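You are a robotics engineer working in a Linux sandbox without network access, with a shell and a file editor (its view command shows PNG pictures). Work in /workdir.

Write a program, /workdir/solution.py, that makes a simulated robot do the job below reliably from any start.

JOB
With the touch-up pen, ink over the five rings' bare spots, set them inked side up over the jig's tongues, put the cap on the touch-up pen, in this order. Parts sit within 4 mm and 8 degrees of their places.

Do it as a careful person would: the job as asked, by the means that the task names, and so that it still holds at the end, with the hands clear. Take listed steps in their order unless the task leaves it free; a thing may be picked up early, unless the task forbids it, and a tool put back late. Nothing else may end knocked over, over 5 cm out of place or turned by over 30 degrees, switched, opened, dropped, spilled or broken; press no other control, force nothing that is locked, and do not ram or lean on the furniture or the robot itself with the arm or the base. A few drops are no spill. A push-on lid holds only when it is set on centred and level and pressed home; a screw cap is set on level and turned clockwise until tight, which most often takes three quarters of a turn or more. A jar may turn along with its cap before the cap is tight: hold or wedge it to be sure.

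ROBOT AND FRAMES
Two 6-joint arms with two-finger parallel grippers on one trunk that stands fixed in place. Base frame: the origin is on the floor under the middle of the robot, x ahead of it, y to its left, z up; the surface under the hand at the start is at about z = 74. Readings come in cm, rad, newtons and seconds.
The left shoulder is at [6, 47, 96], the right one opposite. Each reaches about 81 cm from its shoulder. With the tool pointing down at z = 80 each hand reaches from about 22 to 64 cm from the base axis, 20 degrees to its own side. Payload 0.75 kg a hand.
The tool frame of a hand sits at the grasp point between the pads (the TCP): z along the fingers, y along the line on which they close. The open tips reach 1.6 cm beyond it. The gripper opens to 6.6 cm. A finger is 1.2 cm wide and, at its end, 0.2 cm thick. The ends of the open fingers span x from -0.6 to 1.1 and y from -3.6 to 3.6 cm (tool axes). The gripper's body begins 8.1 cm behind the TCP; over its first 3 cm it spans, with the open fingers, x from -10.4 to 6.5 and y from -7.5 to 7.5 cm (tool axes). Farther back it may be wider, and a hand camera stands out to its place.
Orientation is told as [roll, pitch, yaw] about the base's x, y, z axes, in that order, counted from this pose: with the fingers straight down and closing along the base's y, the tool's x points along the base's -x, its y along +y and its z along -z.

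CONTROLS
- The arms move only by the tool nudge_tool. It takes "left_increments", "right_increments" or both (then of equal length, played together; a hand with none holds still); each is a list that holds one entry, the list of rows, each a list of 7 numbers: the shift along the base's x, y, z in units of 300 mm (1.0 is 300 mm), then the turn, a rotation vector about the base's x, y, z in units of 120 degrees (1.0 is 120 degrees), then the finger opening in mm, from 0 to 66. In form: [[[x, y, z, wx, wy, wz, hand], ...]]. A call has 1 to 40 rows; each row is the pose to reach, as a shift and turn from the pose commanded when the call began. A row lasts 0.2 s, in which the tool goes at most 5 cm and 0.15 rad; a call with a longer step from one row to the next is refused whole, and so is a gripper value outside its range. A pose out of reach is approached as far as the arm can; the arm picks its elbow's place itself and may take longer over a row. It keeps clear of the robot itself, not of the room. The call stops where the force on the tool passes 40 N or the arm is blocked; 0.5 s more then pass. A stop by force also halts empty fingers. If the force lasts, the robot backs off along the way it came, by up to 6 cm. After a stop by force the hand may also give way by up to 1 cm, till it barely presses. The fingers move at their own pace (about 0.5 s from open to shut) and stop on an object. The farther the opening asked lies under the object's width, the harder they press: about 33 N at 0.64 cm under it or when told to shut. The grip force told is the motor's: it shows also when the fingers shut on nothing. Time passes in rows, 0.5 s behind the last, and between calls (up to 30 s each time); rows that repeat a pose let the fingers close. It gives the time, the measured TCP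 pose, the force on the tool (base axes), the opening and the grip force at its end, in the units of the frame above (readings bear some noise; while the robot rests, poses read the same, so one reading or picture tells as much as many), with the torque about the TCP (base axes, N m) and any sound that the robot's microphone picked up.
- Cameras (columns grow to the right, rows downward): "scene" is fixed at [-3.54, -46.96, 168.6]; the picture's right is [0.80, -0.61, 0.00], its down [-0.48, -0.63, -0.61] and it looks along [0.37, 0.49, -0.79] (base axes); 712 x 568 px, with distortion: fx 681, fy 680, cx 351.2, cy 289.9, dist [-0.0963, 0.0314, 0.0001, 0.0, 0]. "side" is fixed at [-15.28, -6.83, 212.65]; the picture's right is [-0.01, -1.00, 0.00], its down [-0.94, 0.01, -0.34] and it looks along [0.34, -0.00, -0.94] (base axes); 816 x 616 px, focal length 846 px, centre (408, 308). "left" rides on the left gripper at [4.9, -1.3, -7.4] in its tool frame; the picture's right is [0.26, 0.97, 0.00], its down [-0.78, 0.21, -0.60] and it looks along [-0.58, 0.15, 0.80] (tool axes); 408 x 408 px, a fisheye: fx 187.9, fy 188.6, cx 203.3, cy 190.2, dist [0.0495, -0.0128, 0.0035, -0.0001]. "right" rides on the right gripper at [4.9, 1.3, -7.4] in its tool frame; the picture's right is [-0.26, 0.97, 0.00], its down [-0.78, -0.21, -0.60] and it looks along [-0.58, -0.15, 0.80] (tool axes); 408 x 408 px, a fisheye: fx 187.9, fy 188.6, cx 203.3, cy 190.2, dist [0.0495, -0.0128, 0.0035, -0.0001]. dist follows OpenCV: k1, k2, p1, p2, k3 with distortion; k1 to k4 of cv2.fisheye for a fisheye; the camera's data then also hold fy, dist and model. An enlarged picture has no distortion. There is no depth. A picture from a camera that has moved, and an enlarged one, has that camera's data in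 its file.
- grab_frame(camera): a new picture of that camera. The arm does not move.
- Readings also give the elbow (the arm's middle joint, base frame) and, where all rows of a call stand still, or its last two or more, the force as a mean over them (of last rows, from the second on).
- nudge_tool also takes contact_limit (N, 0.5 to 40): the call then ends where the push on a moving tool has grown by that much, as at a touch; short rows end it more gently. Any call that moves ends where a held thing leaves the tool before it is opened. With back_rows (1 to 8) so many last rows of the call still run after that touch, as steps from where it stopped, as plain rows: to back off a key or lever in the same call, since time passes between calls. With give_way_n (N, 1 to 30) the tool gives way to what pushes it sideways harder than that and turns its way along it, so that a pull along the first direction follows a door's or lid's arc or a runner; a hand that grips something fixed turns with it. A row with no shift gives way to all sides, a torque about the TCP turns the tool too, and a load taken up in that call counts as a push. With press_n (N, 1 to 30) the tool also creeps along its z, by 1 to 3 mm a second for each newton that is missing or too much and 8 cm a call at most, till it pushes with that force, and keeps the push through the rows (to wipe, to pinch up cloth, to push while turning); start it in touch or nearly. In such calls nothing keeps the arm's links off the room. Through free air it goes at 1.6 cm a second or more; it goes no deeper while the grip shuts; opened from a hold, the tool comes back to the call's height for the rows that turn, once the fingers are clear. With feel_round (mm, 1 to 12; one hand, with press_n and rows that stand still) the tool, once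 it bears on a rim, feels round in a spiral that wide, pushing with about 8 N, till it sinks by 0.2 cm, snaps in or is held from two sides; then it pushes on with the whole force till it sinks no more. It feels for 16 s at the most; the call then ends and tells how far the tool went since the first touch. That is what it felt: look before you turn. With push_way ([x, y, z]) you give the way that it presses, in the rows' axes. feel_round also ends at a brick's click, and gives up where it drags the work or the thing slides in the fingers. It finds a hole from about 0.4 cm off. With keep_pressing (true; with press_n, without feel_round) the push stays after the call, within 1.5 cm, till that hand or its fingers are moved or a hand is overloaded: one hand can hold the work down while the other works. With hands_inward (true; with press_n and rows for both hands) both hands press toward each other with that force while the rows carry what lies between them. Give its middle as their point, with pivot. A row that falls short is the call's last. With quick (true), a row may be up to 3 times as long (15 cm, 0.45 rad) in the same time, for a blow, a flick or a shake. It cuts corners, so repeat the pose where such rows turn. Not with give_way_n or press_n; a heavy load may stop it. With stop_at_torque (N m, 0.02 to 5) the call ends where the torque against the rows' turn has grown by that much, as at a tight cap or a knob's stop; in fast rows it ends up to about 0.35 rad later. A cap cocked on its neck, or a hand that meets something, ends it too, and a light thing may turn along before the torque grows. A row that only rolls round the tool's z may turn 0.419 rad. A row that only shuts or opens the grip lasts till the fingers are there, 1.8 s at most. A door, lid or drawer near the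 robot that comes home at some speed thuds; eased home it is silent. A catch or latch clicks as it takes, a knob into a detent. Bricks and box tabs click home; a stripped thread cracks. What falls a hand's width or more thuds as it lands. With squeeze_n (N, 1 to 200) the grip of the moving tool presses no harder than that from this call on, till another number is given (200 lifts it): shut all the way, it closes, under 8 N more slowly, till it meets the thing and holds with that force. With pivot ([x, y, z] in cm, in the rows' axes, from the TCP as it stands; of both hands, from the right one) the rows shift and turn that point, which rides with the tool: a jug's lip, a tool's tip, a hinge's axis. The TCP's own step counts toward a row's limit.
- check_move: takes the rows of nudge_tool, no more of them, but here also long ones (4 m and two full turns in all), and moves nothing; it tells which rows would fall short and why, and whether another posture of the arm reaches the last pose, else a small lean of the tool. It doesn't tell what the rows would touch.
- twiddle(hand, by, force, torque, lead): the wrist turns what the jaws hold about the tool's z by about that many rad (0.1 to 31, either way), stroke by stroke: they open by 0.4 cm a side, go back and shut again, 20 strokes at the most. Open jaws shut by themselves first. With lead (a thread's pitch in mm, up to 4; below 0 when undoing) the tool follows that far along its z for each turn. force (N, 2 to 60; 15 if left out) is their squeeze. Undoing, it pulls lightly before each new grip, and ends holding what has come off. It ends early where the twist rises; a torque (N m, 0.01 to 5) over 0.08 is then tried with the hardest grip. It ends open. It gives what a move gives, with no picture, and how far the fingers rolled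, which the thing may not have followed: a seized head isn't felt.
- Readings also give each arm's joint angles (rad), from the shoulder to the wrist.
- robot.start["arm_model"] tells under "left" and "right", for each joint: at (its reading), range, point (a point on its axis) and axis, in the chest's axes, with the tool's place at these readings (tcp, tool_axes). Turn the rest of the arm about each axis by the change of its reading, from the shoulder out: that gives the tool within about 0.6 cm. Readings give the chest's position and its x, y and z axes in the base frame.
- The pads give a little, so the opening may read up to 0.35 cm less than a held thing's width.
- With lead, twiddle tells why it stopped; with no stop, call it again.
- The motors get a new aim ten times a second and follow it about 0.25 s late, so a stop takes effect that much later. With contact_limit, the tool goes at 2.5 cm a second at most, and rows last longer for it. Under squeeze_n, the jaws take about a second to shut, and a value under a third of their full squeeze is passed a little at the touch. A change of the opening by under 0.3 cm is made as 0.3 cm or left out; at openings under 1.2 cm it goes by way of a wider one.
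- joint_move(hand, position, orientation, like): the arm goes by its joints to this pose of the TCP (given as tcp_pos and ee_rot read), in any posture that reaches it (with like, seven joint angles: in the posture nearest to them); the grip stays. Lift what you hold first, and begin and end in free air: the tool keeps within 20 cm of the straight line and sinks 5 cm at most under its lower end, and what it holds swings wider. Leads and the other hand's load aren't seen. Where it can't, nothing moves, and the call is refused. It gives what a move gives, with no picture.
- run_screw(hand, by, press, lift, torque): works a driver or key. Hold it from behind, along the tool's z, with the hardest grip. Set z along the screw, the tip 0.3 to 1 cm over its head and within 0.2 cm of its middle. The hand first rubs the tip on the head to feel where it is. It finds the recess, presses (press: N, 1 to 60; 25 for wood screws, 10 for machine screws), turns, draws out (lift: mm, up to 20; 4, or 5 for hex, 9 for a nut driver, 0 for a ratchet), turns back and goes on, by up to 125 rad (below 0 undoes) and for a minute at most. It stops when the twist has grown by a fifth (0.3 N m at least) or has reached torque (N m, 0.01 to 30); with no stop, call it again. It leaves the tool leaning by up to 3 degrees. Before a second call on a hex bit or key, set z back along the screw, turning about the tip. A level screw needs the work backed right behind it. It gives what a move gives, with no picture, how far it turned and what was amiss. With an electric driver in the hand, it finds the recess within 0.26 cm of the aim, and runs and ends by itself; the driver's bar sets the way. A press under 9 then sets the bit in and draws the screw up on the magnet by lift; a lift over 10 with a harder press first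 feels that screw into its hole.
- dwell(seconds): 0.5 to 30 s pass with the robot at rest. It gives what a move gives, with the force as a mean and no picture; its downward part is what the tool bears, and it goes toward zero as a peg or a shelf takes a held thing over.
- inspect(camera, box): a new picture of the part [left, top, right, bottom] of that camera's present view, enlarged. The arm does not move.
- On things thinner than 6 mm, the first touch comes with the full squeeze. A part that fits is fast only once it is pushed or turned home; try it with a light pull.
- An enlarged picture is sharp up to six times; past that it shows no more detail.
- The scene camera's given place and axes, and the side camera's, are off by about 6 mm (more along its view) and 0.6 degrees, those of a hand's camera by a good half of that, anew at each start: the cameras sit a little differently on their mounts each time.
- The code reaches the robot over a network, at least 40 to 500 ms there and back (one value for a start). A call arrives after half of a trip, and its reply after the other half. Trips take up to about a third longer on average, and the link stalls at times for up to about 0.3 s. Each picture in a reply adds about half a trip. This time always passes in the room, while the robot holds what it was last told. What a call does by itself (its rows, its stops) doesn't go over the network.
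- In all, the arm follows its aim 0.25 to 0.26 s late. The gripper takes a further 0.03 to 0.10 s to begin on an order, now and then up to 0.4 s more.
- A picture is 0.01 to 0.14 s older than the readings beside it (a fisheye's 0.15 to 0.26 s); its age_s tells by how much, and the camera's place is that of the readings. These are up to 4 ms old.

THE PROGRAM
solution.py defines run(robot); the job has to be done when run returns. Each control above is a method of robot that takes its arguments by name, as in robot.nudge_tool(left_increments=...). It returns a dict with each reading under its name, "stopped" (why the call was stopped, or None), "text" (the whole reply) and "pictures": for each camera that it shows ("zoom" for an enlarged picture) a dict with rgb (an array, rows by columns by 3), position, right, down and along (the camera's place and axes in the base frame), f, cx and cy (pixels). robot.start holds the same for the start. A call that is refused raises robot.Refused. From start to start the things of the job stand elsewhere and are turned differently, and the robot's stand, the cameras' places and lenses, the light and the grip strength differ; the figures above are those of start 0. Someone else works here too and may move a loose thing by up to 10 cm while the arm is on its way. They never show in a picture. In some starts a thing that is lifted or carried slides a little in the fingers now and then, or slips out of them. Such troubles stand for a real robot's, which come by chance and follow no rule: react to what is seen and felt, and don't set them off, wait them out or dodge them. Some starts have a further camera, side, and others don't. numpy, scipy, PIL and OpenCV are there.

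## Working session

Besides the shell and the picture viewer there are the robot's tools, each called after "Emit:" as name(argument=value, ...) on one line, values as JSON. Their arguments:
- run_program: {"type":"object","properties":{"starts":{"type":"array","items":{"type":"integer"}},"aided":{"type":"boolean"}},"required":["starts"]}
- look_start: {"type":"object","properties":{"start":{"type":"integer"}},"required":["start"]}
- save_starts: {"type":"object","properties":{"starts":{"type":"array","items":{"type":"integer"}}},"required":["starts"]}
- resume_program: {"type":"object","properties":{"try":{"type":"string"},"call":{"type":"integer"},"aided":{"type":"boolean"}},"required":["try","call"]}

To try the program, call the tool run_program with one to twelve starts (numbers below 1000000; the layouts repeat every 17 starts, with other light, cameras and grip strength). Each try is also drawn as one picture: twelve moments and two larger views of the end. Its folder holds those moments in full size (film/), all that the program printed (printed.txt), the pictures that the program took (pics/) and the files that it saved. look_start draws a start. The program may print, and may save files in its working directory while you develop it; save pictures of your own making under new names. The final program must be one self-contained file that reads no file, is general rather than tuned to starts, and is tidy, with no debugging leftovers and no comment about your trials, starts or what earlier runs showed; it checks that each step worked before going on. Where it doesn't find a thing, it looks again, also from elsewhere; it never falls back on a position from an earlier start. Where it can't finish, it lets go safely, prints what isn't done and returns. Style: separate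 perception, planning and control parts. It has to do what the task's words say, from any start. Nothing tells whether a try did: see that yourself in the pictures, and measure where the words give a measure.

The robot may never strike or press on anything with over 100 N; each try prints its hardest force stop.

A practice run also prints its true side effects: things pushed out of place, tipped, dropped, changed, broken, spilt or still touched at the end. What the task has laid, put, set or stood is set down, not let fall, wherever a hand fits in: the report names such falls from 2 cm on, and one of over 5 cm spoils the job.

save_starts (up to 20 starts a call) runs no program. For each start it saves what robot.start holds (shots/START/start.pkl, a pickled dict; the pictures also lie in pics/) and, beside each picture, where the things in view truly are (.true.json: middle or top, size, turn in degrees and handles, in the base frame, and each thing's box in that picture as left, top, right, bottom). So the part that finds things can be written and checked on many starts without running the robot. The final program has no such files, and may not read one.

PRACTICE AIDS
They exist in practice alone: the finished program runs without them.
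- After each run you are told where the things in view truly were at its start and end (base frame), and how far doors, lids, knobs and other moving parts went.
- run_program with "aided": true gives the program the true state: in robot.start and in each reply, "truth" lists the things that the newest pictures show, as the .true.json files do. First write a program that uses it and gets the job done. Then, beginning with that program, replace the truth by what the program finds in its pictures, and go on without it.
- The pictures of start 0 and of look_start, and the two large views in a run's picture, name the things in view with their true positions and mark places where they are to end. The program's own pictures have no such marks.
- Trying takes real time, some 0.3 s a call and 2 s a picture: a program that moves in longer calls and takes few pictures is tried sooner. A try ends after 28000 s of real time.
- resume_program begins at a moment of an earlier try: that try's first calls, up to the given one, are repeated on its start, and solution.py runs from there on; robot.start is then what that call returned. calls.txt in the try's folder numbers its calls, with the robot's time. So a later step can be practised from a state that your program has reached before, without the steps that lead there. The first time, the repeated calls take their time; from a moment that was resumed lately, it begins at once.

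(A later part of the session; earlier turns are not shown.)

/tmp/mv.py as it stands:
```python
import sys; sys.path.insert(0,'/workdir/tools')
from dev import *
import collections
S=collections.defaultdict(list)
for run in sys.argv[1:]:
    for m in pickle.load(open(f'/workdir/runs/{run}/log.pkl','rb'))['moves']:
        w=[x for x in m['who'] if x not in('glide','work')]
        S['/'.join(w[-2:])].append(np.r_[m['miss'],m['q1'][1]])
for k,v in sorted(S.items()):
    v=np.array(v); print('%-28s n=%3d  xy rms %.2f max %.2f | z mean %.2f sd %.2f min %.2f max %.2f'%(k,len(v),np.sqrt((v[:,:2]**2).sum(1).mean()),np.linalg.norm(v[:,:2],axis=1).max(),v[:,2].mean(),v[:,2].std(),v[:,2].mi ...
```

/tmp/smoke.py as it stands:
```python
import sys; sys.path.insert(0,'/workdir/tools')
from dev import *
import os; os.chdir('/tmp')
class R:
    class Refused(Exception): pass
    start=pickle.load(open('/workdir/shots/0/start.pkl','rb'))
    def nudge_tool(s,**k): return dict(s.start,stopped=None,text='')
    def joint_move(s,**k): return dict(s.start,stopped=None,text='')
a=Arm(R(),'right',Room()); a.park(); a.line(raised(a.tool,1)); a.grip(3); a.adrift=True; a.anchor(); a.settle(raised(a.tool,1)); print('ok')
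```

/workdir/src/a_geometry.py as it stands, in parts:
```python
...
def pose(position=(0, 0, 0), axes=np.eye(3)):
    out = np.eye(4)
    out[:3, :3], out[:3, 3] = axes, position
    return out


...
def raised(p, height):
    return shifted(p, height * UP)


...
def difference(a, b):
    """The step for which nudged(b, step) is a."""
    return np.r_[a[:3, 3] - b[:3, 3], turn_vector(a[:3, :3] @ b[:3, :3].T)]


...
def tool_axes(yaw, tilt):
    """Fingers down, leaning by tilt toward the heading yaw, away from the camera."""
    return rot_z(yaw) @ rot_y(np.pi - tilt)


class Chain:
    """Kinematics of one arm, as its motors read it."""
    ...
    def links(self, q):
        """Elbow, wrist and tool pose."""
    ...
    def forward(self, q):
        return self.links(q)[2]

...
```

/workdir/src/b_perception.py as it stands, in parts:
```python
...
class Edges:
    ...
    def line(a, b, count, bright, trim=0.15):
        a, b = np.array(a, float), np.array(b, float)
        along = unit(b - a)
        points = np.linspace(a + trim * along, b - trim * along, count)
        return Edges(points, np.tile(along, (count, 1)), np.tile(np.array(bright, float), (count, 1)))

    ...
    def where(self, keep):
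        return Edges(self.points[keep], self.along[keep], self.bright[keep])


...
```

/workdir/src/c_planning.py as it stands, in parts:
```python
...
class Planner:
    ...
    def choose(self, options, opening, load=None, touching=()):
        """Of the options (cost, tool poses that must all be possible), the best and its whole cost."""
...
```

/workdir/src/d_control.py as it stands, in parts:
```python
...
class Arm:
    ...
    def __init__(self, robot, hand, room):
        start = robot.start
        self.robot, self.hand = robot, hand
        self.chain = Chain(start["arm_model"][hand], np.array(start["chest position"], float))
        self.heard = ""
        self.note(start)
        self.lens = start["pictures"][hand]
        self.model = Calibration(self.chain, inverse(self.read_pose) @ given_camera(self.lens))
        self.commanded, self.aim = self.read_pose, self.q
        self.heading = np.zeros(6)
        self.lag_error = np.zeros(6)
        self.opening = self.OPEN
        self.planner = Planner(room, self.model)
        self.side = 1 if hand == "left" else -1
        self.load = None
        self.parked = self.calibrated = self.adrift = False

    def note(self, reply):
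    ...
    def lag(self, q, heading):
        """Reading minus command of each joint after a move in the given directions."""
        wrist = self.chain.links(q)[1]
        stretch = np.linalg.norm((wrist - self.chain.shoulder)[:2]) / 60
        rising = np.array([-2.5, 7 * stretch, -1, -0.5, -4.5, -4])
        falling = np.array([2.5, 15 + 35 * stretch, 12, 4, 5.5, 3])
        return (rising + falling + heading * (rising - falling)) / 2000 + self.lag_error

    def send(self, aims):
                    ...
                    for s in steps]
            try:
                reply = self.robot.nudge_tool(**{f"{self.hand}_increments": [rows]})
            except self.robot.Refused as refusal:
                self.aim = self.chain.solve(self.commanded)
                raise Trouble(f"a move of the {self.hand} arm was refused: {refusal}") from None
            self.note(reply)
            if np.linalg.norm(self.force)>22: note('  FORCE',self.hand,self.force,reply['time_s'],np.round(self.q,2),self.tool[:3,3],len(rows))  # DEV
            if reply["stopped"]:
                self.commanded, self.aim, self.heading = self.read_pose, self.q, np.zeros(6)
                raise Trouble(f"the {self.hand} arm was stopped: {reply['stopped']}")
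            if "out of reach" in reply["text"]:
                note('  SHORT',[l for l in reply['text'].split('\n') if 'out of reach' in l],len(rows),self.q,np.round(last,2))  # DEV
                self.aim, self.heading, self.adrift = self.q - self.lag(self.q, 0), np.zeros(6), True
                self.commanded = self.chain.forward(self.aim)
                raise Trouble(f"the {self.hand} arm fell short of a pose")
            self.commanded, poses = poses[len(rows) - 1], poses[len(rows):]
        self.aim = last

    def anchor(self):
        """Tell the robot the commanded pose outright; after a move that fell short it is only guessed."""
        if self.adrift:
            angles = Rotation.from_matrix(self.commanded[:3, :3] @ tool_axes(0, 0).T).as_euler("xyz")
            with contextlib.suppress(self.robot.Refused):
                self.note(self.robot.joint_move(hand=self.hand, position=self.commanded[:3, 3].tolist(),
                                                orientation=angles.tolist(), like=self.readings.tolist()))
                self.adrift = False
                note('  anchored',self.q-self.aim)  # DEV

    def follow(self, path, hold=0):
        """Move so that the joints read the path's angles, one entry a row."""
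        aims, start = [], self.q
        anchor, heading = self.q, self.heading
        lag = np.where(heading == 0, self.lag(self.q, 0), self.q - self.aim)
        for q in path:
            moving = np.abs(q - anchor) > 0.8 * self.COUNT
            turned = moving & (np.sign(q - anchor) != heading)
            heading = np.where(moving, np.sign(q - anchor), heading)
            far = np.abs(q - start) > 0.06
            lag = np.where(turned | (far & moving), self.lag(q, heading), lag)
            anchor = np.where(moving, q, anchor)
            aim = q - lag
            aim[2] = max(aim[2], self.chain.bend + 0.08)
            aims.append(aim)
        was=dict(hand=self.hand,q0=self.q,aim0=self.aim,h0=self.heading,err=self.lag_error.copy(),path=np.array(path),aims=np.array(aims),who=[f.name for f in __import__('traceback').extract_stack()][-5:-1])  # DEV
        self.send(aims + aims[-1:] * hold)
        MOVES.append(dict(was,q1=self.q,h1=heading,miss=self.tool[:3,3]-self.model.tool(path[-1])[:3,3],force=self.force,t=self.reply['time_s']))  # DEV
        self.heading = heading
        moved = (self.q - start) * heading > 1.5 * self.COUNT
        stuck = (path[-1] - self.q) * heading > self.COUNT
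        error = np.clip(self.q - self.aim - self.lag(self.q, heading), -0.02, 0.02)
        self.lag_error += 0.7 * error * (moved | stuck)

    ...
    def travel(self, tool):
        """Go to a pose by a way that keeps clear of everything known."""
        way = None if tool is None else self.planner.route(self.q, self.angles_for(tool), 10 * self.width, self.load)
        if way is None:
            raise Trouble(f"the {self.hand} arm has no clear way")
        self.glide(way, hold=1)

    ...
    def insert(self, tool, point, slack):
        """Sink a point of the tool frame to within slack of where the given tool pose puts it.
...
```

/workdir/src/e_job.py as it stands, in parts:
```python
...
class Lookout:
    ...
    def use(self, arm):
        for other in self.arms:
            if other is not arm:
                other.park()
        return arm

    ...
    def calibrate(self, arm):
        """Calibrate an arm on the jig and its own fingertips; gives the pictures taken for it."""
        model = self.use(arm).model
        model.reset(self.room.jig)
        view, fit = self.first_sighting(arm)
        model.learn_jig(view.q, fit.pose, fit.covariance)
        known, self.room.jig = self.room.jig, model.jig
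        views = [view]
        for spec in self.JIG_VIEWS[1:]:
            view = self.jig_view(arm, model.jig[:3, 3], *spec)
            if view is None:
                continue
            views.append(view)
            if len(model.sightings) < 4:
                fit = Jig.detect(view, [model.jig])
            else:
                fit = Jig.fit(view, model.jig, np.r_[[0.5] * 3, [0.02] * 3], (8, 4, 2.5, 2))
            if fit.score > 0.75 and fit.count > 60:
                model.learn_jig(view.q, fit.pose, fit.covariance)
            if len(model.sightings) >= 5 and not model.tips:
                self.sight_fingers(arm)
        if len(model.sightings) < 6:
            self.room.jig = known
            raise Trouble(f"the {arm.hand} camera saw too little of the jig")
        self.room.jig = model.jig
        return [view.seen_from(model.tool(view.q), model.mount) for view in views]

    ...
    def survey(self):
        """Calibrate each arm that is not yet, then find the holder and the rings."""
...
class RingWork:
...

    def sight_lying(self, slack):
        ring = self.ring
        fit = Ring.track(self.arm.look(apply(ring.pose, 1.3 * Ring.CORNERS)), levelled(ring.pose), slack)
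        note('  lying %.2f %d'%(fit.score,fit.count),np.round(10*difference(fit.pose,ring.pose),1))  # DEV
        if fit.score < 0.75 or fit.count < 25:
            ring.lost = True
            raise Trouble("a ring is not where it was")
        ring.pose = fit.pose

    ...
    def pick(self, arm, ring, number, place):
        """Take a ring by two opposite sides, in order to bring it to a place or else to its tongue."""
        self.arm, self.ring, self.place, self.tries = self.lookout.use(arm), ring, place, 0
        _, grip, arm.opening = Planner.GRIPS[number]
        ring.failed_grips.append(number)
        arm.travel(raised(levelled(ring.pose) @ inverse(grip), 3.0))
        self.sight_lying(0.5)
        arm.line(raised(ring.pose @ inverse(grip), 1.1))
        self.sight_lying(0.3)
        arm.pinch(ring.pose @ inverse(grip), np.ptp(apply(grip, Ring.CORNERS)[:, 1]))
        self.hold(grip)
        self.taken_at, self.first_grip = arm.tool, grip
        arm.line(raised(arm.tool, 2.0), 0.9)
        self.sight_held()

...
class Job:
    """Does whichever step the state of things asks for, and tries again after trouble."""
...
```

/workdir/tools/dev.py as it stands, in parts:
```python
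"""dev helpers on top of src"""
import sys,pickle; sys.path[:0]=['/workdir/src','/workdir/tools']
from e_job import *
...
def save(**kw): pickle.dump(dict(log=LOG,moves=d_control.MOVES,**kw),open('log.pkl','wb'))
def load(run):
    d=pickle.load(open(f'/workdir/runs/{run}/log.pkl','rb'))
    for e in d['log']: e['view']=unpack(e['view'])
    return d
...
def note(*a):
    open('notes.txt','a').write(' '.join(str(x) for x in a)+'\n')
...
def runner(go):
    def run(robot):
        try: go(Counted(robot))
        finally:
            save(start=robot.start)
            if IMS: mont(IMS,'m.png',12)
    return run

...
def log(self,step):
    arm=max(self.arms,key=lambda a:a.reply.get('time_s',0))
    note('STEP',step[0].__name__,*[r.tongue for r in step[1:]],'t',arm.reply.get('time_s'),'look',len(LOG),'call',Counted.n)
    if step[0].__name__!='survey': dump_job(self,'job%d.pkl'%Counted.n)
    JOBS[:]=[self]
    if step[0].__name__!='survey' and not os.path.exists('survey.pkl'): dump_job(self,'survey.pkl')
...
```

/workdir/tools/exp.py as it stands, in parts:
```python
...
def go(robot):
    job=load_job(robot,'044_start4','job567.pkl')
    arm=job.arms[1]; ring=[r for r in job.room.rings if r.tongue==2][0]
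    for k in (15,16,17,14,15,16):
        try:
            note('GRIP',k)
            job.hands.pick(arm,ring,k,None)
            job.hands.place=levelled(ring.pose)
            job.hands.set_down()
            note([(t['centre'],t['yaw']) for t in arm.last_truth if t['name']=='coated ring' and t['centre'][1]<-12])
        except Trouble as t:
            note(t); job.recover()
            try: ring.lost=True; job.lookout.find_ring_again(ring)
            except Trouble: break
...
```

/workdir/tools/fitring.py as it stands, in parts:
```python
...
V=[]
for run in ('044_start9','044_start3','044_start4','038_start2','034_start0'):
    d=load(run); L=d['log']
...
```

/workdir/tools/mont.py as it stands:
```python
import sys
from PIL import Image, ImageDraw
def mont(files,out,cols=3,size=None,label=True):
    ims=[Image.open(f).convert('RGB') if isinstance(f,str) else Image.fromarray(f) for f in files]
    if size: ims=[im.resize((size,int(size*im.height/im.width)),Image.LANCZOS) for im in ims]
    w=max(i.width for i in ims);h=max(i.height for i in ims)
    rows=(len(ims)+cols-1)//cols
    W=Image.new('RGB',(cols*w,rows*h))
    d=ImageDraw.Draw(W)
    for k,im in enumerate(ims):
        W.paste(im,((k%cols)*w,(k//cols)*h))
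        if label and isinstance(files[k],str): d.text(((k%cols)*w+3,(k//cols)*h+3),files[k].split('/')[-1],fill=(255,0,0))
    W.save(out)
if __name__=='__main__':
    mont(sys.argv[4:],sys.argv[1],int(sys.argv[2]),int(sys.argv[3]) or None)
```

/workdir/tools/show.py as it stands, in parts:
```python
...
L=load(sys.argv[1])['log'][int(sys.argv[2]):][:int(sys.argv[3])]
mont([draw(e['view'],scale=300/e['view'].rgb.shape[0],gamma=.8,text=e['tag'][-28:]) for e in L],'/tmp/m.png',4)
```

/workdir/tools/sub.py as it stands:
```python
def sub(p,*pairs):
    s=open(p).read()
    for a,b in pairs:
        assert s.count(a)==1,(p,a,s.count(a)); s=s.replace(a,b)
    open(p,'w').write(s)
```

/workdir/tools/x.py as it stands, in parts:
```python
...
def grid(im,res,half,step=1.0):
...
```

```bash
cd /workdir; cat > /tmp/a.py <<'E'
import sys; sys.path.insert(0,'/workdir/tools')
from dev import *
import matplotlib; matplotlib.use('Agg'); import matplotlib.pyplot as plt
fig,ax=plt.subplots(4,3,figsize=(15,11))
for c,run in enumerate(('044_start3','044_start4','044_start9')):
  M=pickle.load(open(f'/workdir/runs/{run}/log.pkl','rb'))['moves']
  for r,(hand,j) in enumerate((('left',1),('left',2),('right',1),('right',2))):
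    P=np.array([(m['t'],1e3*(m['q1']-m['aims'][-1])[j],m['h1'][j],abs(m['q1']-m['q0'])[j]) for m in M if m['hand']==hand and m['t']<1000])
    big=P[:,3]>.03
    ax[r,c].plot(P[:,0],P[:,1],'k-',lw=.3); ax[r,c].scatter(P[:,0],P[:,1],c=np.where(P[:,2]>0,'r','b'),s=np.where(big,18,3)); ax[r,c].set_title(f'{run} {hand} j{j}'); ax[r,c].grid()
plt.tight_layout(); plt.savefig('/tmp/m.png',dpi=85)
E
python /tmp/a.py
```

```text
Traceback (most recent call last):
  File "/tmp/a.py", line 3, in <module>
    import matplotlib; matplotlib.use('Agg'); import matplotlib.pyplot as plt
    ^^^^^^^^^^^^^^^^^
ModuleNotFoundError: No module named 'matplotlib'
```

```bash
cd /workdir; cat > tools/plot.py <<'E'
import numpy as np,cv2
def plot(x,y,c=None,s=None,size=(480,240),title='',line=False,ylim=None):
    W,H=size; im=np.full((H,W,3),255,np.uint8); x=np.array(x,float); y=np.array(y,float)
    x0,x1=x.min(),x.max(); y0,y1=ylim or (y.min(),y.max())
    X=30+(x-x0)/(x1-x0+1e-9)*(W-40); Y=H-15-(y-y0)/(y1-y0+1e-9)*(H-30)
    for v in np.linspace(y0,y1,5):
        yy=int(H-15-(v-y0)/(y1-y0+1e-9)*(H-30)); cv2.line(im,(30,yy),(W,yy),(220,220,220)); cv2.putText(im,'%.3g'%v,(0,yy+3),0,.33,(0,0,0),1,cv2.LINE_AA)
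    for v in np.linspace(x0,x1,5): cv2.putText(im,'%.3g'%v,(int(20+(v-x0)/(x1-x0+1e-9)*(W-50)),H-2),0,.33,(0,0,0),1,cv2.LINE_AA)
    if line: cv2.polylines(im,[np.int32(np.c_[X,Y])],False,(170,170,170),1,cv2.LINE_AA)
    for k in range(len(x)): cv2.circle(im,(int(X[k]),int(Y[k])),int(2 if s is None else s[k]),(0,0,0) if c is None else tuple(int(v) for v in c[k]),-1,cv2.LINE_AA)
    cv2.putText(im,title,(40,11),0,.4,(0,120,0),1,cv2.LINE_AA); return im
E
cat > /tmp/a.py <<'E'
import sys; sys.path.insert(0,'/workdir/tools')
from dev import *
from plot import plot
ims=[]
for r,(hand,j) in enumerate((('left',1),('left',2),('right',1),('right',2))):
  for c,run in enumerate(('044_start3','044_start4','044_start9')):
    M=pickle.load(open(f'/workdir/runs/{run}/log.pkl','rb'))['moves']
    P=np.array([(m['t'],1e3*(m['q1']-m['aims'][-1])[j],m['h1'][j],abs(m['q1']-m['q0'])[j]) for m in M if m['hand']==hand and m['t']<1000])
    ims.append(plot(np.arange(len(P)),P[:,1],np.where(P[:,2:3]>0,(255,0,0),(0,0,255)),np.where(P[:,3]>.03,3,1),title=f'{run} {hand} j{j}',line=True,ylim=(-60,60)))
Image.fromarray(np.vstack([np.hstack(ims[k:k+3]) for k in range(0,12,3)])).save('/tmp/m.png')
E
python /tmp/a.py
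```

```text
(no output)
```

View /tmp/m.png

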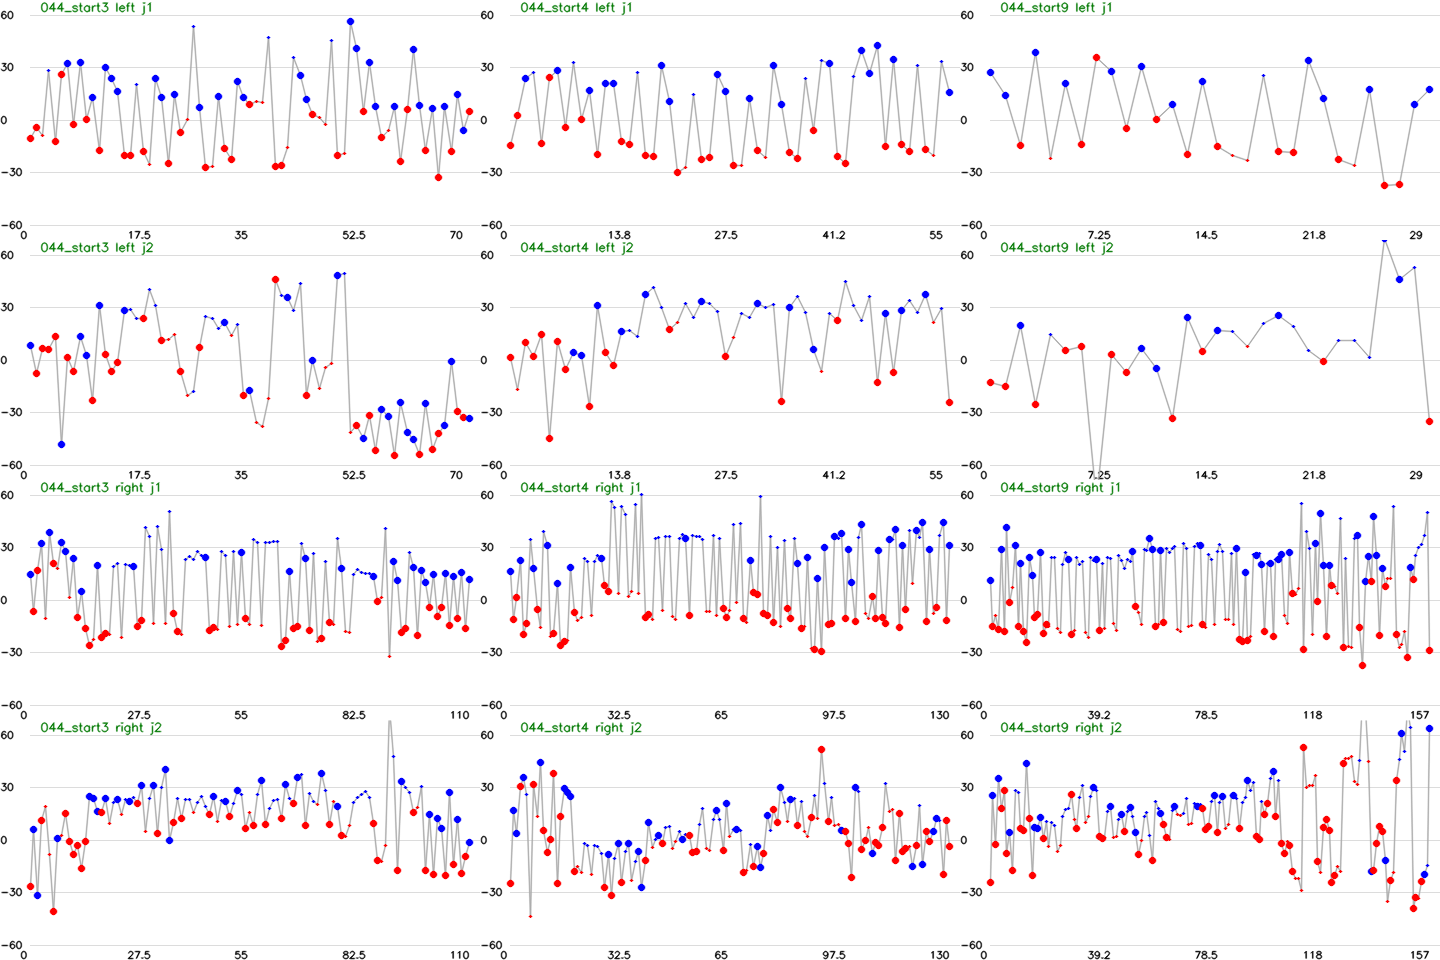

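```bash
cd /workdir; grep -c "stopped" runs/044_start*/notes.txt; grep "stopped" runs/044_start*/notes.txt | cut -c1-120; cat > /tmp/a.py <<'E'
import sys; sys.path.insert(0,'/workdir/tools')
from dev import *
np.set_printoptions(precision=1)
for run,tmax in (('044_start3',700),('044_start4',790),('044_start9',700)):
  d=pickle.load(open(f'/workdir/runs/{run}/log.pkl','rb'))
  for hand in HANDS:
    ch=Chain(d['start']['arm_model'][hand],np.array(d['start']['chest position']))
    M=[m for m in d['moves'] if m['hand']==hand and m['t']<tmax and 'travel' in m['who']]
    rows=[];Y=[];J=[]
    for m in M:
        q=m['aims'][-1]; T=ch.forward(q)
        Ji=np.linalg.inv(np.stack([difference(ch.forward(q+1e-5*e),T) for e in np.eye(6)],1)/1e-5)
        st=np.linalg.norm((ch.links(q)[1]-ch.shoulder)[:2])/60
        for j in range(6):
            if abs(m['q1']-m['q0'])[j]>.04:
                f=np.zeros((4,6)); f[:,j]=1,m['h1'][j],st*(j in(1,2)),st*m['h1'][j]*(j in(1,2))
                rows.append(np.r_[f.ravel(),Ji[j]]); Y.append(1e3*(m['q1']-q)[j]); J.append(j)
    A=np.array(rows);Y=np.array(Y);J=np.array(J)
    for n in (24,30):
        x=np.linalg.lstsq(A[:,:n],Y,rcond=None)[0]; r=Y-A[:,:n]@x
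        print(run,hand,n,np.array([r[J==j].std() for j in range(6)]),x[24:]/100, x[6:12])
E
python /tmp/a.py
```

```text
runs/044_start3/notes.txt:1
runs/044_start4/notes.txt:0
runs/044_start9/notes.txt:0
runs/044_start3/notes.txt:TROUBLE the left arm was stopped: stopped in row 6 (left hand): the held thing left the tool; 
044_start3 left 24 [ 4.   9.9 14.  13.9 15.9 10.9] [] [   0.6  -28.1 -109.7   -0.     3.6   -0.3]
044_start3 left 30 [ 5.   5.   8.5  9.3  9.3 10. ] [ 6.4 -3.4  4.5 -0.2 -0.2 -0.3] [  1.5  -3.5 -24.8   0.4  -0.1  -1.1]
044_start3 right 24 [ 5.   6.7 15.4 12.1 14.3  9.8] [] [ -0.5 -26.1 347.2   2.3   1.7  -2. ]
044_start3 right 30 [ 4.5  6.4 11.2  6.8  8.8  5. ] [ 1.7 -2.9  3.8  0.1 -0.   0.3] [ -1.9  -2.3 236.8   2.4  -4.2  -2.3]
044_start4 left 24 [ 5.7 10.6 15.6  9.2 12.6  9.4] [] [ -2.1 -19.5 -46.8   3.9  -1.    1.9]
044_start4 left 30 [4.7 5.7 8.4 7.2 7.3 6.3] [ 2.4  4.1  3.  -0.1 -0.1 -0.3] [ -3.8   0.6 -29.5   2.5  -1.3  -0.2]
044_start4 right 24 [ 4.3  8.3 15.8 13.1 20.3 12.7] [] [  0.2  -8.3 148.6   3.   -8.6   0.3]
044_start4 right 30 [3.9 4.1 7.  6.6 8.5 5.5] [-1.7 -1.7  4.8  0.  -0.   0.4] [ -1.3  -9.  -68.8   0.2  -6.8  -1.3]
044_start9 left 24 [ 4.  13.9 26.4  8.1 22.7 10. ] [] [ -0.2 -49.2 -98.6   5.7  -0.7   0.7]
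044_start9 left 30 [ 3.9  6.7 11.2  7.6 10.8  6.6] [ 6.2  4.3  8.3 -0.1 -0.1 -0.4] [  -2.6   -6.8 -105.    -0.4    1.5   -3.7]
044_start9 right 24 [ 3.8  6.4 15.2 10.9 15.7 10.9] [] [ -0.9 -12.5  -2.3   8.   -4.1   2.9]
044_start9 right 30 [ 3.4  5.9 11.2  8.3  8.7  5.1] [ 4.1 -0.9  5.2  0.2 -0.1  0.1] [ -2.1  -3.9 -19.3   1.1  -4.3  -2.7]
```

```bash
cd /workdir; python - <<'E'
import sys; sys.path.insert(0,'tools')
from sub import sub
sub('src/d_control.py',
("self.parked = self.calibrated = self.adrift = False","self.parked = self.calibrated = False\n        self.adrift = True"),
('''            if reply["stopped"]:
                self.commanded, self.aim, self.heading = self.read_pose, self.q, np.zeros(6)
''','''            if reply["stopped"]:
                self.commanded, self.aim, self.heading, self.adrift = self.read_pose, self.q, np.zeros(6), True
'''),
('''"""Tell the robot the commanded pose outright; after a move that fell short it is only guessed."""''','''"""Tell the robot the commanded pose outright; at the start and after a stop it is only guessed."""'''),
("                self.adrift = False\n","                self.adrift, self.heading, self.lag_error = False, np.zeros(6), np.zeros(6)\n"))
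sub('src/e_job.py',
('''        model = self.use(arm).model
''','''        for each in self.arms:
            each.anchor()
        model = self.use(arm).model
'''),
('''    def sight_lying(self, slack):''','''    def sight_lying(self, slack, least=0.75):'''),
("if fit.score < 0.75 or fit.count < 25:","if fit.score < least or fit.count < 25:"),
("self.sight_lying(0.3)","self.sight_lying(0.3, 0.55)"))
E
cat > tools/exp.py <<'E'
from dev import *
def go(robot):
    job=Job(robot)
    for a in job.arms: a.anchor()
    job.lookout.survey()
    rng=np.random.default_rng(0)
    for arm in job.arms:
        job.lookout.use(arm)
        for k in range(22):
            p=np.array([rng.uniform(30,58),arm.side*rng.uniform(-5,35),TABLE+6])
            axes=tool_axes(rng.uniform(-1.5,1.5),rng.uniform(0,.7)); T=pose(p,axes)
            if arm.planner.choose([(0,[T,raised(T,3)])],66.)[0]>6: continue
            try:
                arm.travel(raised(T,2)); arm.line(T); arm.line(raised(T,2.),.9)
            except Trouble as t: note(t)
run=runner(go)
E
python /tmp/smoke.py
```

```text
ok
```

Emit:
run_program(starts=[9], aided=true)

```text
start 9: the program ran to its end; ended at 390 s after 174 calls; force stops 0; side effects: none; picture: runs/047_start9/film.png
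truly, at the start (base frame, cm): touch-up pen middle [51.4, -29.2, 81.7], turned -83.0 degrees; drying jig middle [58.4, 4.0, 75.5], turned -90.0 degrees; coated ring middle [50.3, 31.6, 74.2], turned 134.0 degrees; coated ring middle [35.1, -8.3, 74.2], turned 23.0 degrees; coated ring middle [47.7, 16.5, 74.2], turned -54.0 degrees; coated ring middle [38.6, -18.7, 74.2], turned 105.0 degrees; coated ring middle [45.1, -9.3, 74.2], turned 59.0 degrees; pen holder middle [51.1, -25.9, 77.3], turned -83.0 degrees; pen cap middle [50.8, -23.1, 76.5], turned -83.0 degrees; ring bundle middle [54.6, -64.0, 76.1], turned -75.0 degrees
truly, at the end (base frame, cm): touch-up pen middle [51.4, -29.2, 81.7], turned -83.0 degrees; drying jig middle [58.4, 4.0, 75.5], turned -90.0 degrees; coated ring middle [50.3, 31.6, 74.2], turned 134.0 degrees; coated ring middle [35.1, -8.3, 74.2], turned 23.0 degrees; coated ring middle [47.7, 16.5, 74.2], turned -54.0 degrees; coated ring middle [38.6, -18.7, 74.2], turned 105.0 degrees; coated ring middle [45.1, -9.3, 74.2], turned 59.0 degrees; pen cap middle [50.8, -23.1, 76.5], turned -83.0 degrees; pen holder middle [51.1, -25.9, 77.3], turned -83.0 degrees; raw slider middle [43.9, 74.5, 76.5], turned -90.0 degrees; raw rectangle ring middle [48.2, 74.5, 76.5], turned -90.0 degrees; raw d-ring middle [52.5, 74.5, 76.6], turned -90.0 degrees; drying leaflet middle [81.8, 10.2, 87.3], turned -95.0 degrees
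```

```bash
cd /workdir; grep -E "anchored|SHORT|TROUBLE" runs/047_start9/notes.txt; sed -i "s/for run,tmax in .*/for run,tmax in (('047_start9',700),):/" /tmp/a.py; python /tmp/a.py; python /tmp/mv.py 047_start9; cat > /tmp/b.py <<'E'
import sys; sys.path.insert(0,'/workdir/tools')
from dev import *
from plot import plot
ims=[]
M0=pickle.load(open(f'/workdir/runs/{sys.argv[1]}/log.pkl','rb'))['moves']
for hand in HANDS:
  for j in range(6):
    P=np.array([(m['q1'][1],1e3*(m['q1']-m['aims'][-1])[j],m['h1'][j],abs(m['q1']-m['q0'])[j]) for m in M0 if m['hand']==hand])
    ims.append(plot(P[:,0],P[:,1],np.where(P[:,2:3]>0,(255,0,0),(0,0,255)),np.where(P[:,3]>.015,3,1),title=f'{hand} j{j}',ylim=(-60,60)))
Image.fromarray(np.vstack([np.hstack(ims[k:k+3]) for k in range(0,12,3)])).save('/tmp/m.png')
E
python /tmp/b.py 047_start9
```

```text
  anchored [0. 0. 0. 0. 0. 0.]
  anchored [0. 0. 0. 0. 0. 0.]
047_start9 left 24 [1.8 2.4 4.8 4.4 4.8 4.7] [] [ -3.2  -9.1 -11.1  -4.3  -4.3  -3.6]
047_start9 left 30 [1.9 2.3 4.1 3.6 4.6 3.6] [-1.6  0.5 -0.5  0.   0.1  0. ] [ -3.4 -12.7 -13.6  -2.6  -4.2  -2.4]
047_start9 right 24 [2.6 3.4 7.1 7.  4.8 6.1] [] [-2.1 -9.5  6.7 -4.  -6.5 -4.3]
047_start9 right 30 [2.5 3.7 6.6 4.4 4.7 5. ] [ 0.4 -0.8  1.  -0.  -0.   0. ] [-2.  -7.2 12.9 -3.4 -5.9 -3.4]
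close_view/travel            n=  6  xy rms 0.13 max 0.20 | z mean -0.09 sd 0.19 min -0.37 max 0.18
go/line                      n= 66  xy rms 0.16 max 0.39 | z mean -0.05 sd 0.20 min -0.56 max 0.58
go/travel                    n= 33  xy rms 0.17 max 0.32 | z mean 0.07 sd 0.10 min -0.15 max 0.30
jig_view/travel              n= 22  xy rms 0.18 max 0.36 | z mean -0.04 sd 0.22 min -0.38 max 0.48
park/travel                  n=  4  xy rms 0.13 max 0.18 | z mean 0.24 sd 0.12 min 0.06 max 0.39
```

View /tmp/m.png

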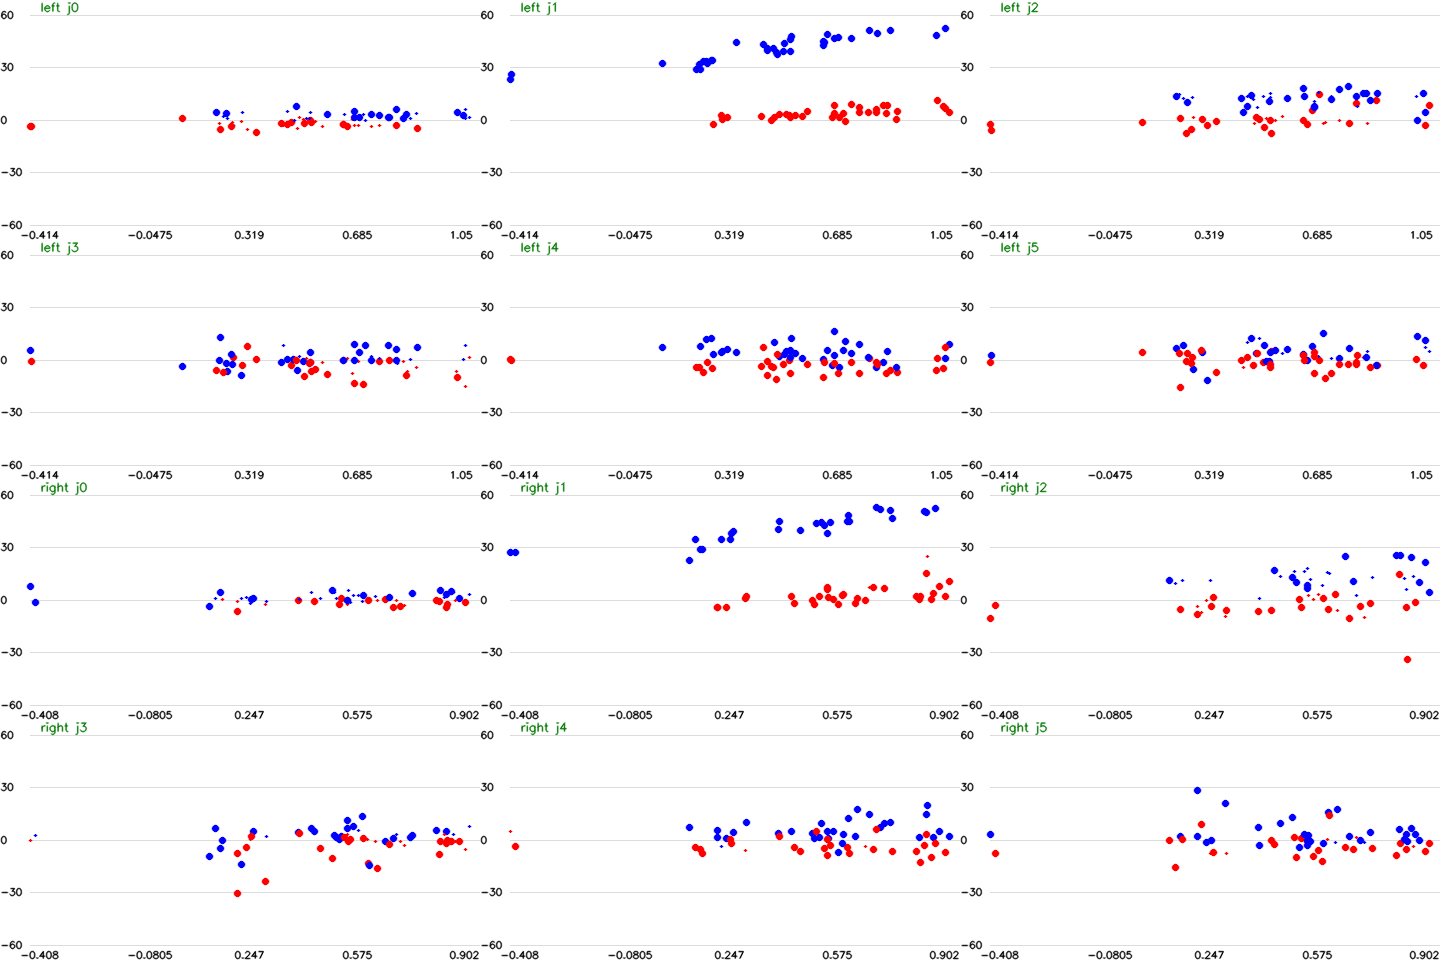

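```bash
cd /workdir; python - <<'E'
import sys; sys.path.insert(0,'tools')
from sub import sub
sub('src/d_control.py',
('''            far = np.abs(q - start) > 0.06
            lag = np.where(turned | (far & moving), self.lag(q, heading), lag)
''','''            expected, trust = self.lag(q, heading), 0.005 * ~turned * (np.abs(q - start) < 0.06)
            lag = np.where(moving, np.clip(lag, expected - trust, expected + trust), lag)
'''),
("rising = np.array([-2.5, 7 * stretch, -1, -0.5, -4.5, -4])","rising = np.array([-2.5, 7 * stretch - 1, -2, -3, -4.5, -3.5])"),
("falling = np.array([2.5, 15 + 35 * stretch, 12, 4, 5.5, 3])","falling = np.array([2.5, 15 + 35 * stretch, 13, 3, 5.5, 3.5])"),
('''        error = np.clip(self.q - self.aim - self.lag(self.q, heading), -0.02, 0.02)
        self.lag_error += 0.7 * error * (moved | stuck)''','''        error = np.clip(self.q - self.aim - self.lag(self.q, heading), -0.015, 0.015)
        self.lag_error += 0.5 * error * (moved | stuck)'''))
E
cat > tools/exp.py <<'E'
from dev import *
import e_job
run=runner(e_job.run)
E
python /tmp/smoke.py
```

```text
ok
```

Emit:
run_program(starts=[4,5,6,7], aided=true)

```text
start 4: the program ran to its end; ended at 1342 s after 969 calls; force stops 0; side effects: none; picture: runs/048_start4/film.png
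truly, at the start (base frame, cm): touch-up pen middle [47.7, -17.9, 81.7], turned -88.0 degrees; drying jig middle [58.3, 9.0, 75.5], turned -90.0 degrees; coated ring middle [39.8, 23.6, 74.2], turned -165.0 degrees; coated ring middle [43.2, 32.1, 74.2], turned -41.0 degrees; coated ring middle [62.2, -17.6, 74.2], turned 123.0 degrees; coated ring middle [48.5, 21.1, 74.2], turned 46.0 degrees; coated ring middle [37.6, -26.3, 74.2], turned -109.0 degrees; pen cap middle [47.6, -11.8, 76.5], turned -88.0 degrees; pen holder middle [47.7, -14.6, 77.3], turned -88.0 degrees
truly, at the end (base frame, cm): touch-up pen middle [47.9, -17.6, 81.7], turned -79.0 degrees; drying jig middle [58.3, 9.0, 75.5], turned -90.0 degrees; coated ring middle [58.6, 24.2, 76.0], turned -90.0 degrees; coated ring middle [58.6, 16.6, 76.0], turned -90.0 degrees; coated ring middle [58.6, 9.0, 76.0], turned -91.0 degrees; coated ring middle [34.3, -3.0, 74.2], turned -90.0 degrees; coated ring middle [58.6, -6.2, 76.0], turned -90.0 degrees; ring bundle middle [54.7, -59.0, 76.1], turned -75.0 degrees; tray left front ear middle [43.5, -77.2, 74.1], turned to 0.0 degrees (shut 90.0, open 0.0)
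truly, parts that move: tray left front ear turns from 90 (shut) to 0 (open) degrees: 0 at the start, 0 to 0 on the way, 0 at the end; tray left inner wall turns from 90 (shut) to 0 (open) degrees: 0 at the start, 0 to 0 on the way, 0 at the end; tray left wall top turns from 90 (shut) to 0 (open) degrees: 0 at the start, 0 to 0 on the way, 0 at the end
Trying again: a ring is not where it was.
Trying again: a ring is not where it was.
Trying again: a ring is not where it was.
Trying again: a ring is not where it was.
Trying again: a ring is not where it was.
Trying again: a ring is not where it was.
Trying again: a ring is not where it was.
Trying again: a ring is not where it was.
Trying again: a ring is not where it was.
Trying again: a ring is not where it was.
Trying again: a ring is not where it was.
Trying again: a ring is not where it was.
Trying again: a ring is not where it was.
Trying again: a ring is not where it was.
Trying again: a ring is not where it was.
Trying again: a ring is not where it was.
Trying again: a ring is not where it was.
Trying again: a ring is not where it was.
Trying again: a ring is not where it was.
Trying again: a ring is not where it was.
Trying again: a ring is not where it was.
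Trying again: a ring is not where it was.
Trying again: a ring is not where it was.
Trying again: a ring is not where it was.
Trying again: a ring is not where it was.
Trying again: a ring is not where it was.
Trying again: a ring is not where it was.
Trying again: a ring is not where it was.
Trying again: a ring is not where it was.
Trying again: a ring is not where it was.
Trying again: a ring is not where it was.
Not done: 1 rings not on the jig, the pen not capped.

start 5: the program ran to its end; ended at 1051 s after 881 calls; force stops 0; side effects: none; picture: runs/048_start5/film.png
truly, at the start (base frame, cm): touch-up pen middle [34.0, -22.4, 81.7], turned -74.0 degrees; drying jig middle [48.4, 14.0, 75.5], turned -90.0 degrees; coated ring middle [35.8, 33.3, 74.2], turned 127.0 degrees; coated ring middle [28.6, 17.0, 74.2], turned 176.0 degrees; coated ring middle [33.2, -8.5, 74.2], turned -12.0 degrees; coated ring middle [30.0, 6.5, 74.2], turned 142.0 degrees; coated ring middle [55.3, -13.9, 74.2], turned -147.0 degrees; pen holder middle [33.2, -19.2, 77.3], turned -74.0 degrees; pen cap middle [32.4, -16.4, 76.5], turned -74.0 degrees; ring bundle middle [44.6, -54.0, 76.1], turned -75.0 degrees; lot basket middle [74.6, -28.0, 77.5], turned -86.0 degrees; drying leaflet middle [73.5, 10.0, 87.3], turned -100.0 degrees
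truly, at the end (base frame, cm): touch-up pen middle [34.1, -22.3, 82.6], turned -73.0 degrees; drying jig middle [48.4, 14.0, 75.5], turned -90.0 degrees; coated ring middle [48.7, 29.1, 76.0], turned -91.0 degrees; coated ring middle [48.7, 21.5, 76.0], turned -90.0 degrees; coated ring middle [48.6, 14.0, 76.0], turned -89.0 degrees; coated ring middle [48.7, 6.4, 76.0], turned -90.0 degrees; coated ring middle [48.7, -1.3, 76.4], turned -90.0 degrees; ring bundle middle [44.6, -54.0, 76.1], turned -75.0 degrees; tray left inner wall middle [42.6, -66.7, 74.1], turned to 0.0 degrees (shut 90.0, open 0.0); tray left front ear middle [33.5, -72.2, 74.1], turned to 0.0 degrees (shut 90.0, open 0.0); tray left wall top middle [42.6, -69.5, 74.1], turned to 0.0 degrees (shut 90.0, open 0.0); tray left outer wall middle [42.6, -72.3, 74.1], turned to 0.0 degrees (shut 90.0, open 0.0); pen cap middle [34.1, -22.3, 76.6], turned -75.0 degrees; pen holder middle [33.3, -19.4, 77.3], turned -76.0 degrees; tray left back ear middle [51.6, -72.2, 74.1], turned to 0.0 degrees (shut 90.0, open 0.0); raw slider middle [33.9, 84.5, 76.5], turned -90.0 degrees
truly, parts that move: tray left inner wall turns from 90 (shut) to 0 (open) degrees: 0 at the start, 0 to 0 on the way, 0 at the end; tray left front ear turns from 90 (shut) to 0 (open) degrees: 0 at the start, 0 to 0 on the way, 0 at the end; tray left wall top turns from 90 (shut) to 0 (open) degrees: 0 at the start, 0 to 0 on the way, 0 at the end; tray left outer wall turns from 90 (shut) to 0 (open) degrees: 0 at the start, 0 to 0 on the way, 0 at the end; tray left back ear turns from 90 (shut) to 0 (open) degrees: 0 at the start, 0 to 0 on the way, 0 at the end
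Trying again: the pen does not reach a ring.
Trying again: a ring is not where it was.
Done.

start 6: the program ran to its end; ended at 2213 s after 2149 calls; force stops 0; side effects: none; picture: runs/048_start6/film.png
truly, at the start (base frame, cm): touch-up pen middle [49.0, -27.0, 81.7], turned -65.0 degrees; drying jig middle [48.4, 9.0, 75.5], turned -90.0 degrees; coated ring middle [33.0, 25.5, 74.2], turned 45.0 degrees; coated ring middle [25.9, 10.5, 74.2], turned -120.0 degrees; coated ring middle [39.2, 0.5, 74.2], turned -66.0 degrees; coated ring middle [28.9, -3.6, 74.2], turned -173.0 degrees; coated ring middle [38.7, 13.4, 74.2], turned 107.0 degrees; pen cap middle [46.5, -21.4, 76.5], turned -65.0 degrees; pen holder middle [47.7, -24.0, 77.3], turned -65.0 degrees; drying leaflet middle [68.0, 5.4, 87.3], turned -83.0 degrees
truly, at the end (base frame, cm): touch-up pen middle [46.8, -22.0, 82.5], turned -75.0 degrees; drying jig middle [48.4, 9.0, 75.5], turned -90.0 degrees; coated ring middle [48.7, 24.2, 76.0], turned -90.0 degrees; coated ring middle [48.7, 16.6, 76.0], turned -89.0 degrees; coated ring middle [48.7, 9.0, 76.0], turned -90.0 degrees; coated ring middle [48.6, 1.4, 76.0], turned -90.0 degrees; coated ring middle [48.7, -6.2, 76.0], turned -90.0 degrees; ring bundle middle [44.6, -59.0, 76.1], turned -75.0 degrees; tray left inner wall middle [42.6, -71.7, 74.1], turned to 0.0 degrees (shut 90.0, open 0.0); tray left front ear middle [33.5, -77.2, 74.1], turned to 0.0 degrees (shut 90.0, open 0.0); raw slider middle [33.9, 79.5, 76.5], turned -90.0 degrees; raw rectangle ring middle [38.2, 79.5, 76.5], turned -90.0 degrees; raw d-ring middle [42.5, 79.5, 76.6], turned -90.0 degrees; tray left outer wall middle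 [42.6, -77.3, 74.1], turned to 0.0 degrees (shut 90.0, open 0.0); pen holder middle [47.4, -24.8, 77.3], turned -78.0 degrees; raw rectangle ring middle [46.8, 79.5, 76.5], turned -90.0 degrees
truly, parts that move: tray left inner wall turns from 90 (shut) to 0 (open) degrees: 0 at the start, 0 to 0 on the way, 0 at the end; tray left front ear turns from 90 (shut) to 0 (open) degrees: 0 at the start, 0 to 0 on the way, 0 at the end; tray left wall top turns from 90 (shut) to 0 (open) degrees: 0 at the start, 0 to 0 on the way, 0 at the end; tray left outer wall turns from 90 (shut) to 0 (open) degrees: 0 at the start, 0 to 0 on the way, 0 at the end; tray left back ear turns from 90 (shut) to 0 (open) degrees: 0 at the start, 0 to 0 on the way, 0 at the end
Trying again: the pen does not reach a ring.
Trying again: the pen does not reach a ring.
Trying again: the pen does not reach a ring.
Trying again: the pen does not reach a ring.
Trying again: the pen does not reach a ring.
Trying again: the pen does not reach a ring.
Trying again: the pen does not reach a ring.
Trying again: the pen does not reach a ring.
Trying again: the pen does not reach a ring.
Trying again: the pen does not reach a ring.
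Trying again: the pen does not reach a ring.
Trying again: the pen does not reach a ring.
Trying again: the pen does not reach a ring.
Trying again: the pen did not go into its hole.
Trying again: the pen did not go into its hole.
Done.

start 7: the program ran to its end; ended at 1021 s after 879 calls; force stops 0; side effects: none; picture: runs/048_start7/film.png
truly, at the start (base frame, cm): touch-up pen middle [49.9, -22.7, 81.7], turned -56.0 degrees; drying jig middle [48.4, 9.0, 75.5], turned -90.0 degrees; coated ring middle [39.9, 18.9, 74.2], turned -36.0 degrees; coated ring middle [26.4, 6.3, 74.2], turned -116.0 degrees; coated ring middle [26.8, 29.3, 74.2], turned 132.0 degrees; coated ring middle [42.8, 39.0, 74.2], turned 18.0 degrees; coated ring middle [36.8, 0.5, 74.2], turned -33.0 degrees; pen cap middle [46.5, -17.6, 76.5], turned -56.0 degrees; pen holder middle [48.2, -20.0, 77.3], turned -56.0 degrees
truly, at the end (base frame, cm): touch-up pen middle [49.8, -22.7, 82.6], turned -54.0 degrees; drying jig middle [48.4, 9.0, 75.5], turned -90.0 degrees; coated ring middle [48.7, 24.2, 76.0], turned -90.0 degrees; coated ring middle [48.6, 16.6, 76.0], turned -89.0 degrees; coated ring middle [48.6, 9.0, 76.0], turned -90.0 degrees; coated ring middle [48.7, 1.4, 76.0], turned -90.0 degrees; coated ring middle [48.7, -6.2, 76.0], turned -90.0 degrees; ring bundle middle [44.6, -59.0, 76.1], turned -75.0 degrees; tray left inner wall middle [42.6, -71.7, 74.1], turned to 0.0 degrees (shut 90.0, open 0.0); tray left front ear middle [33.5, -77.2, 74.1], turned to 0.0 degrees (shut 90.0, open 0.0); tray left outer wall middle [42.6, -77.3, 74.1], turned to 0.0 degrees (shut 90.0, open 0.0); casting holder middle [44.6, 79.5, 74.8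], turned -90.0 degrees
truly, parts that move: tray left inner wall turns from 90 (shut) to 0 (open) degrees: 0 at the start, 0 to 0 on the way, 0 at the end; tray left front ear turns from 90 (shut) to 0 (open) degrees: 0 at the start, 0 to 0 on the way, 0 at the end; tray left wall top turns from 90 (shut) to 0 (open) degrees: 0 at the start, 0 to 0 on the way, 0 at the end; tray left outer wall turns from 90 (shut) to 0 (open) degrees: 0 at the start, 0 to 0 on the way, 0 at the end
Done.
```

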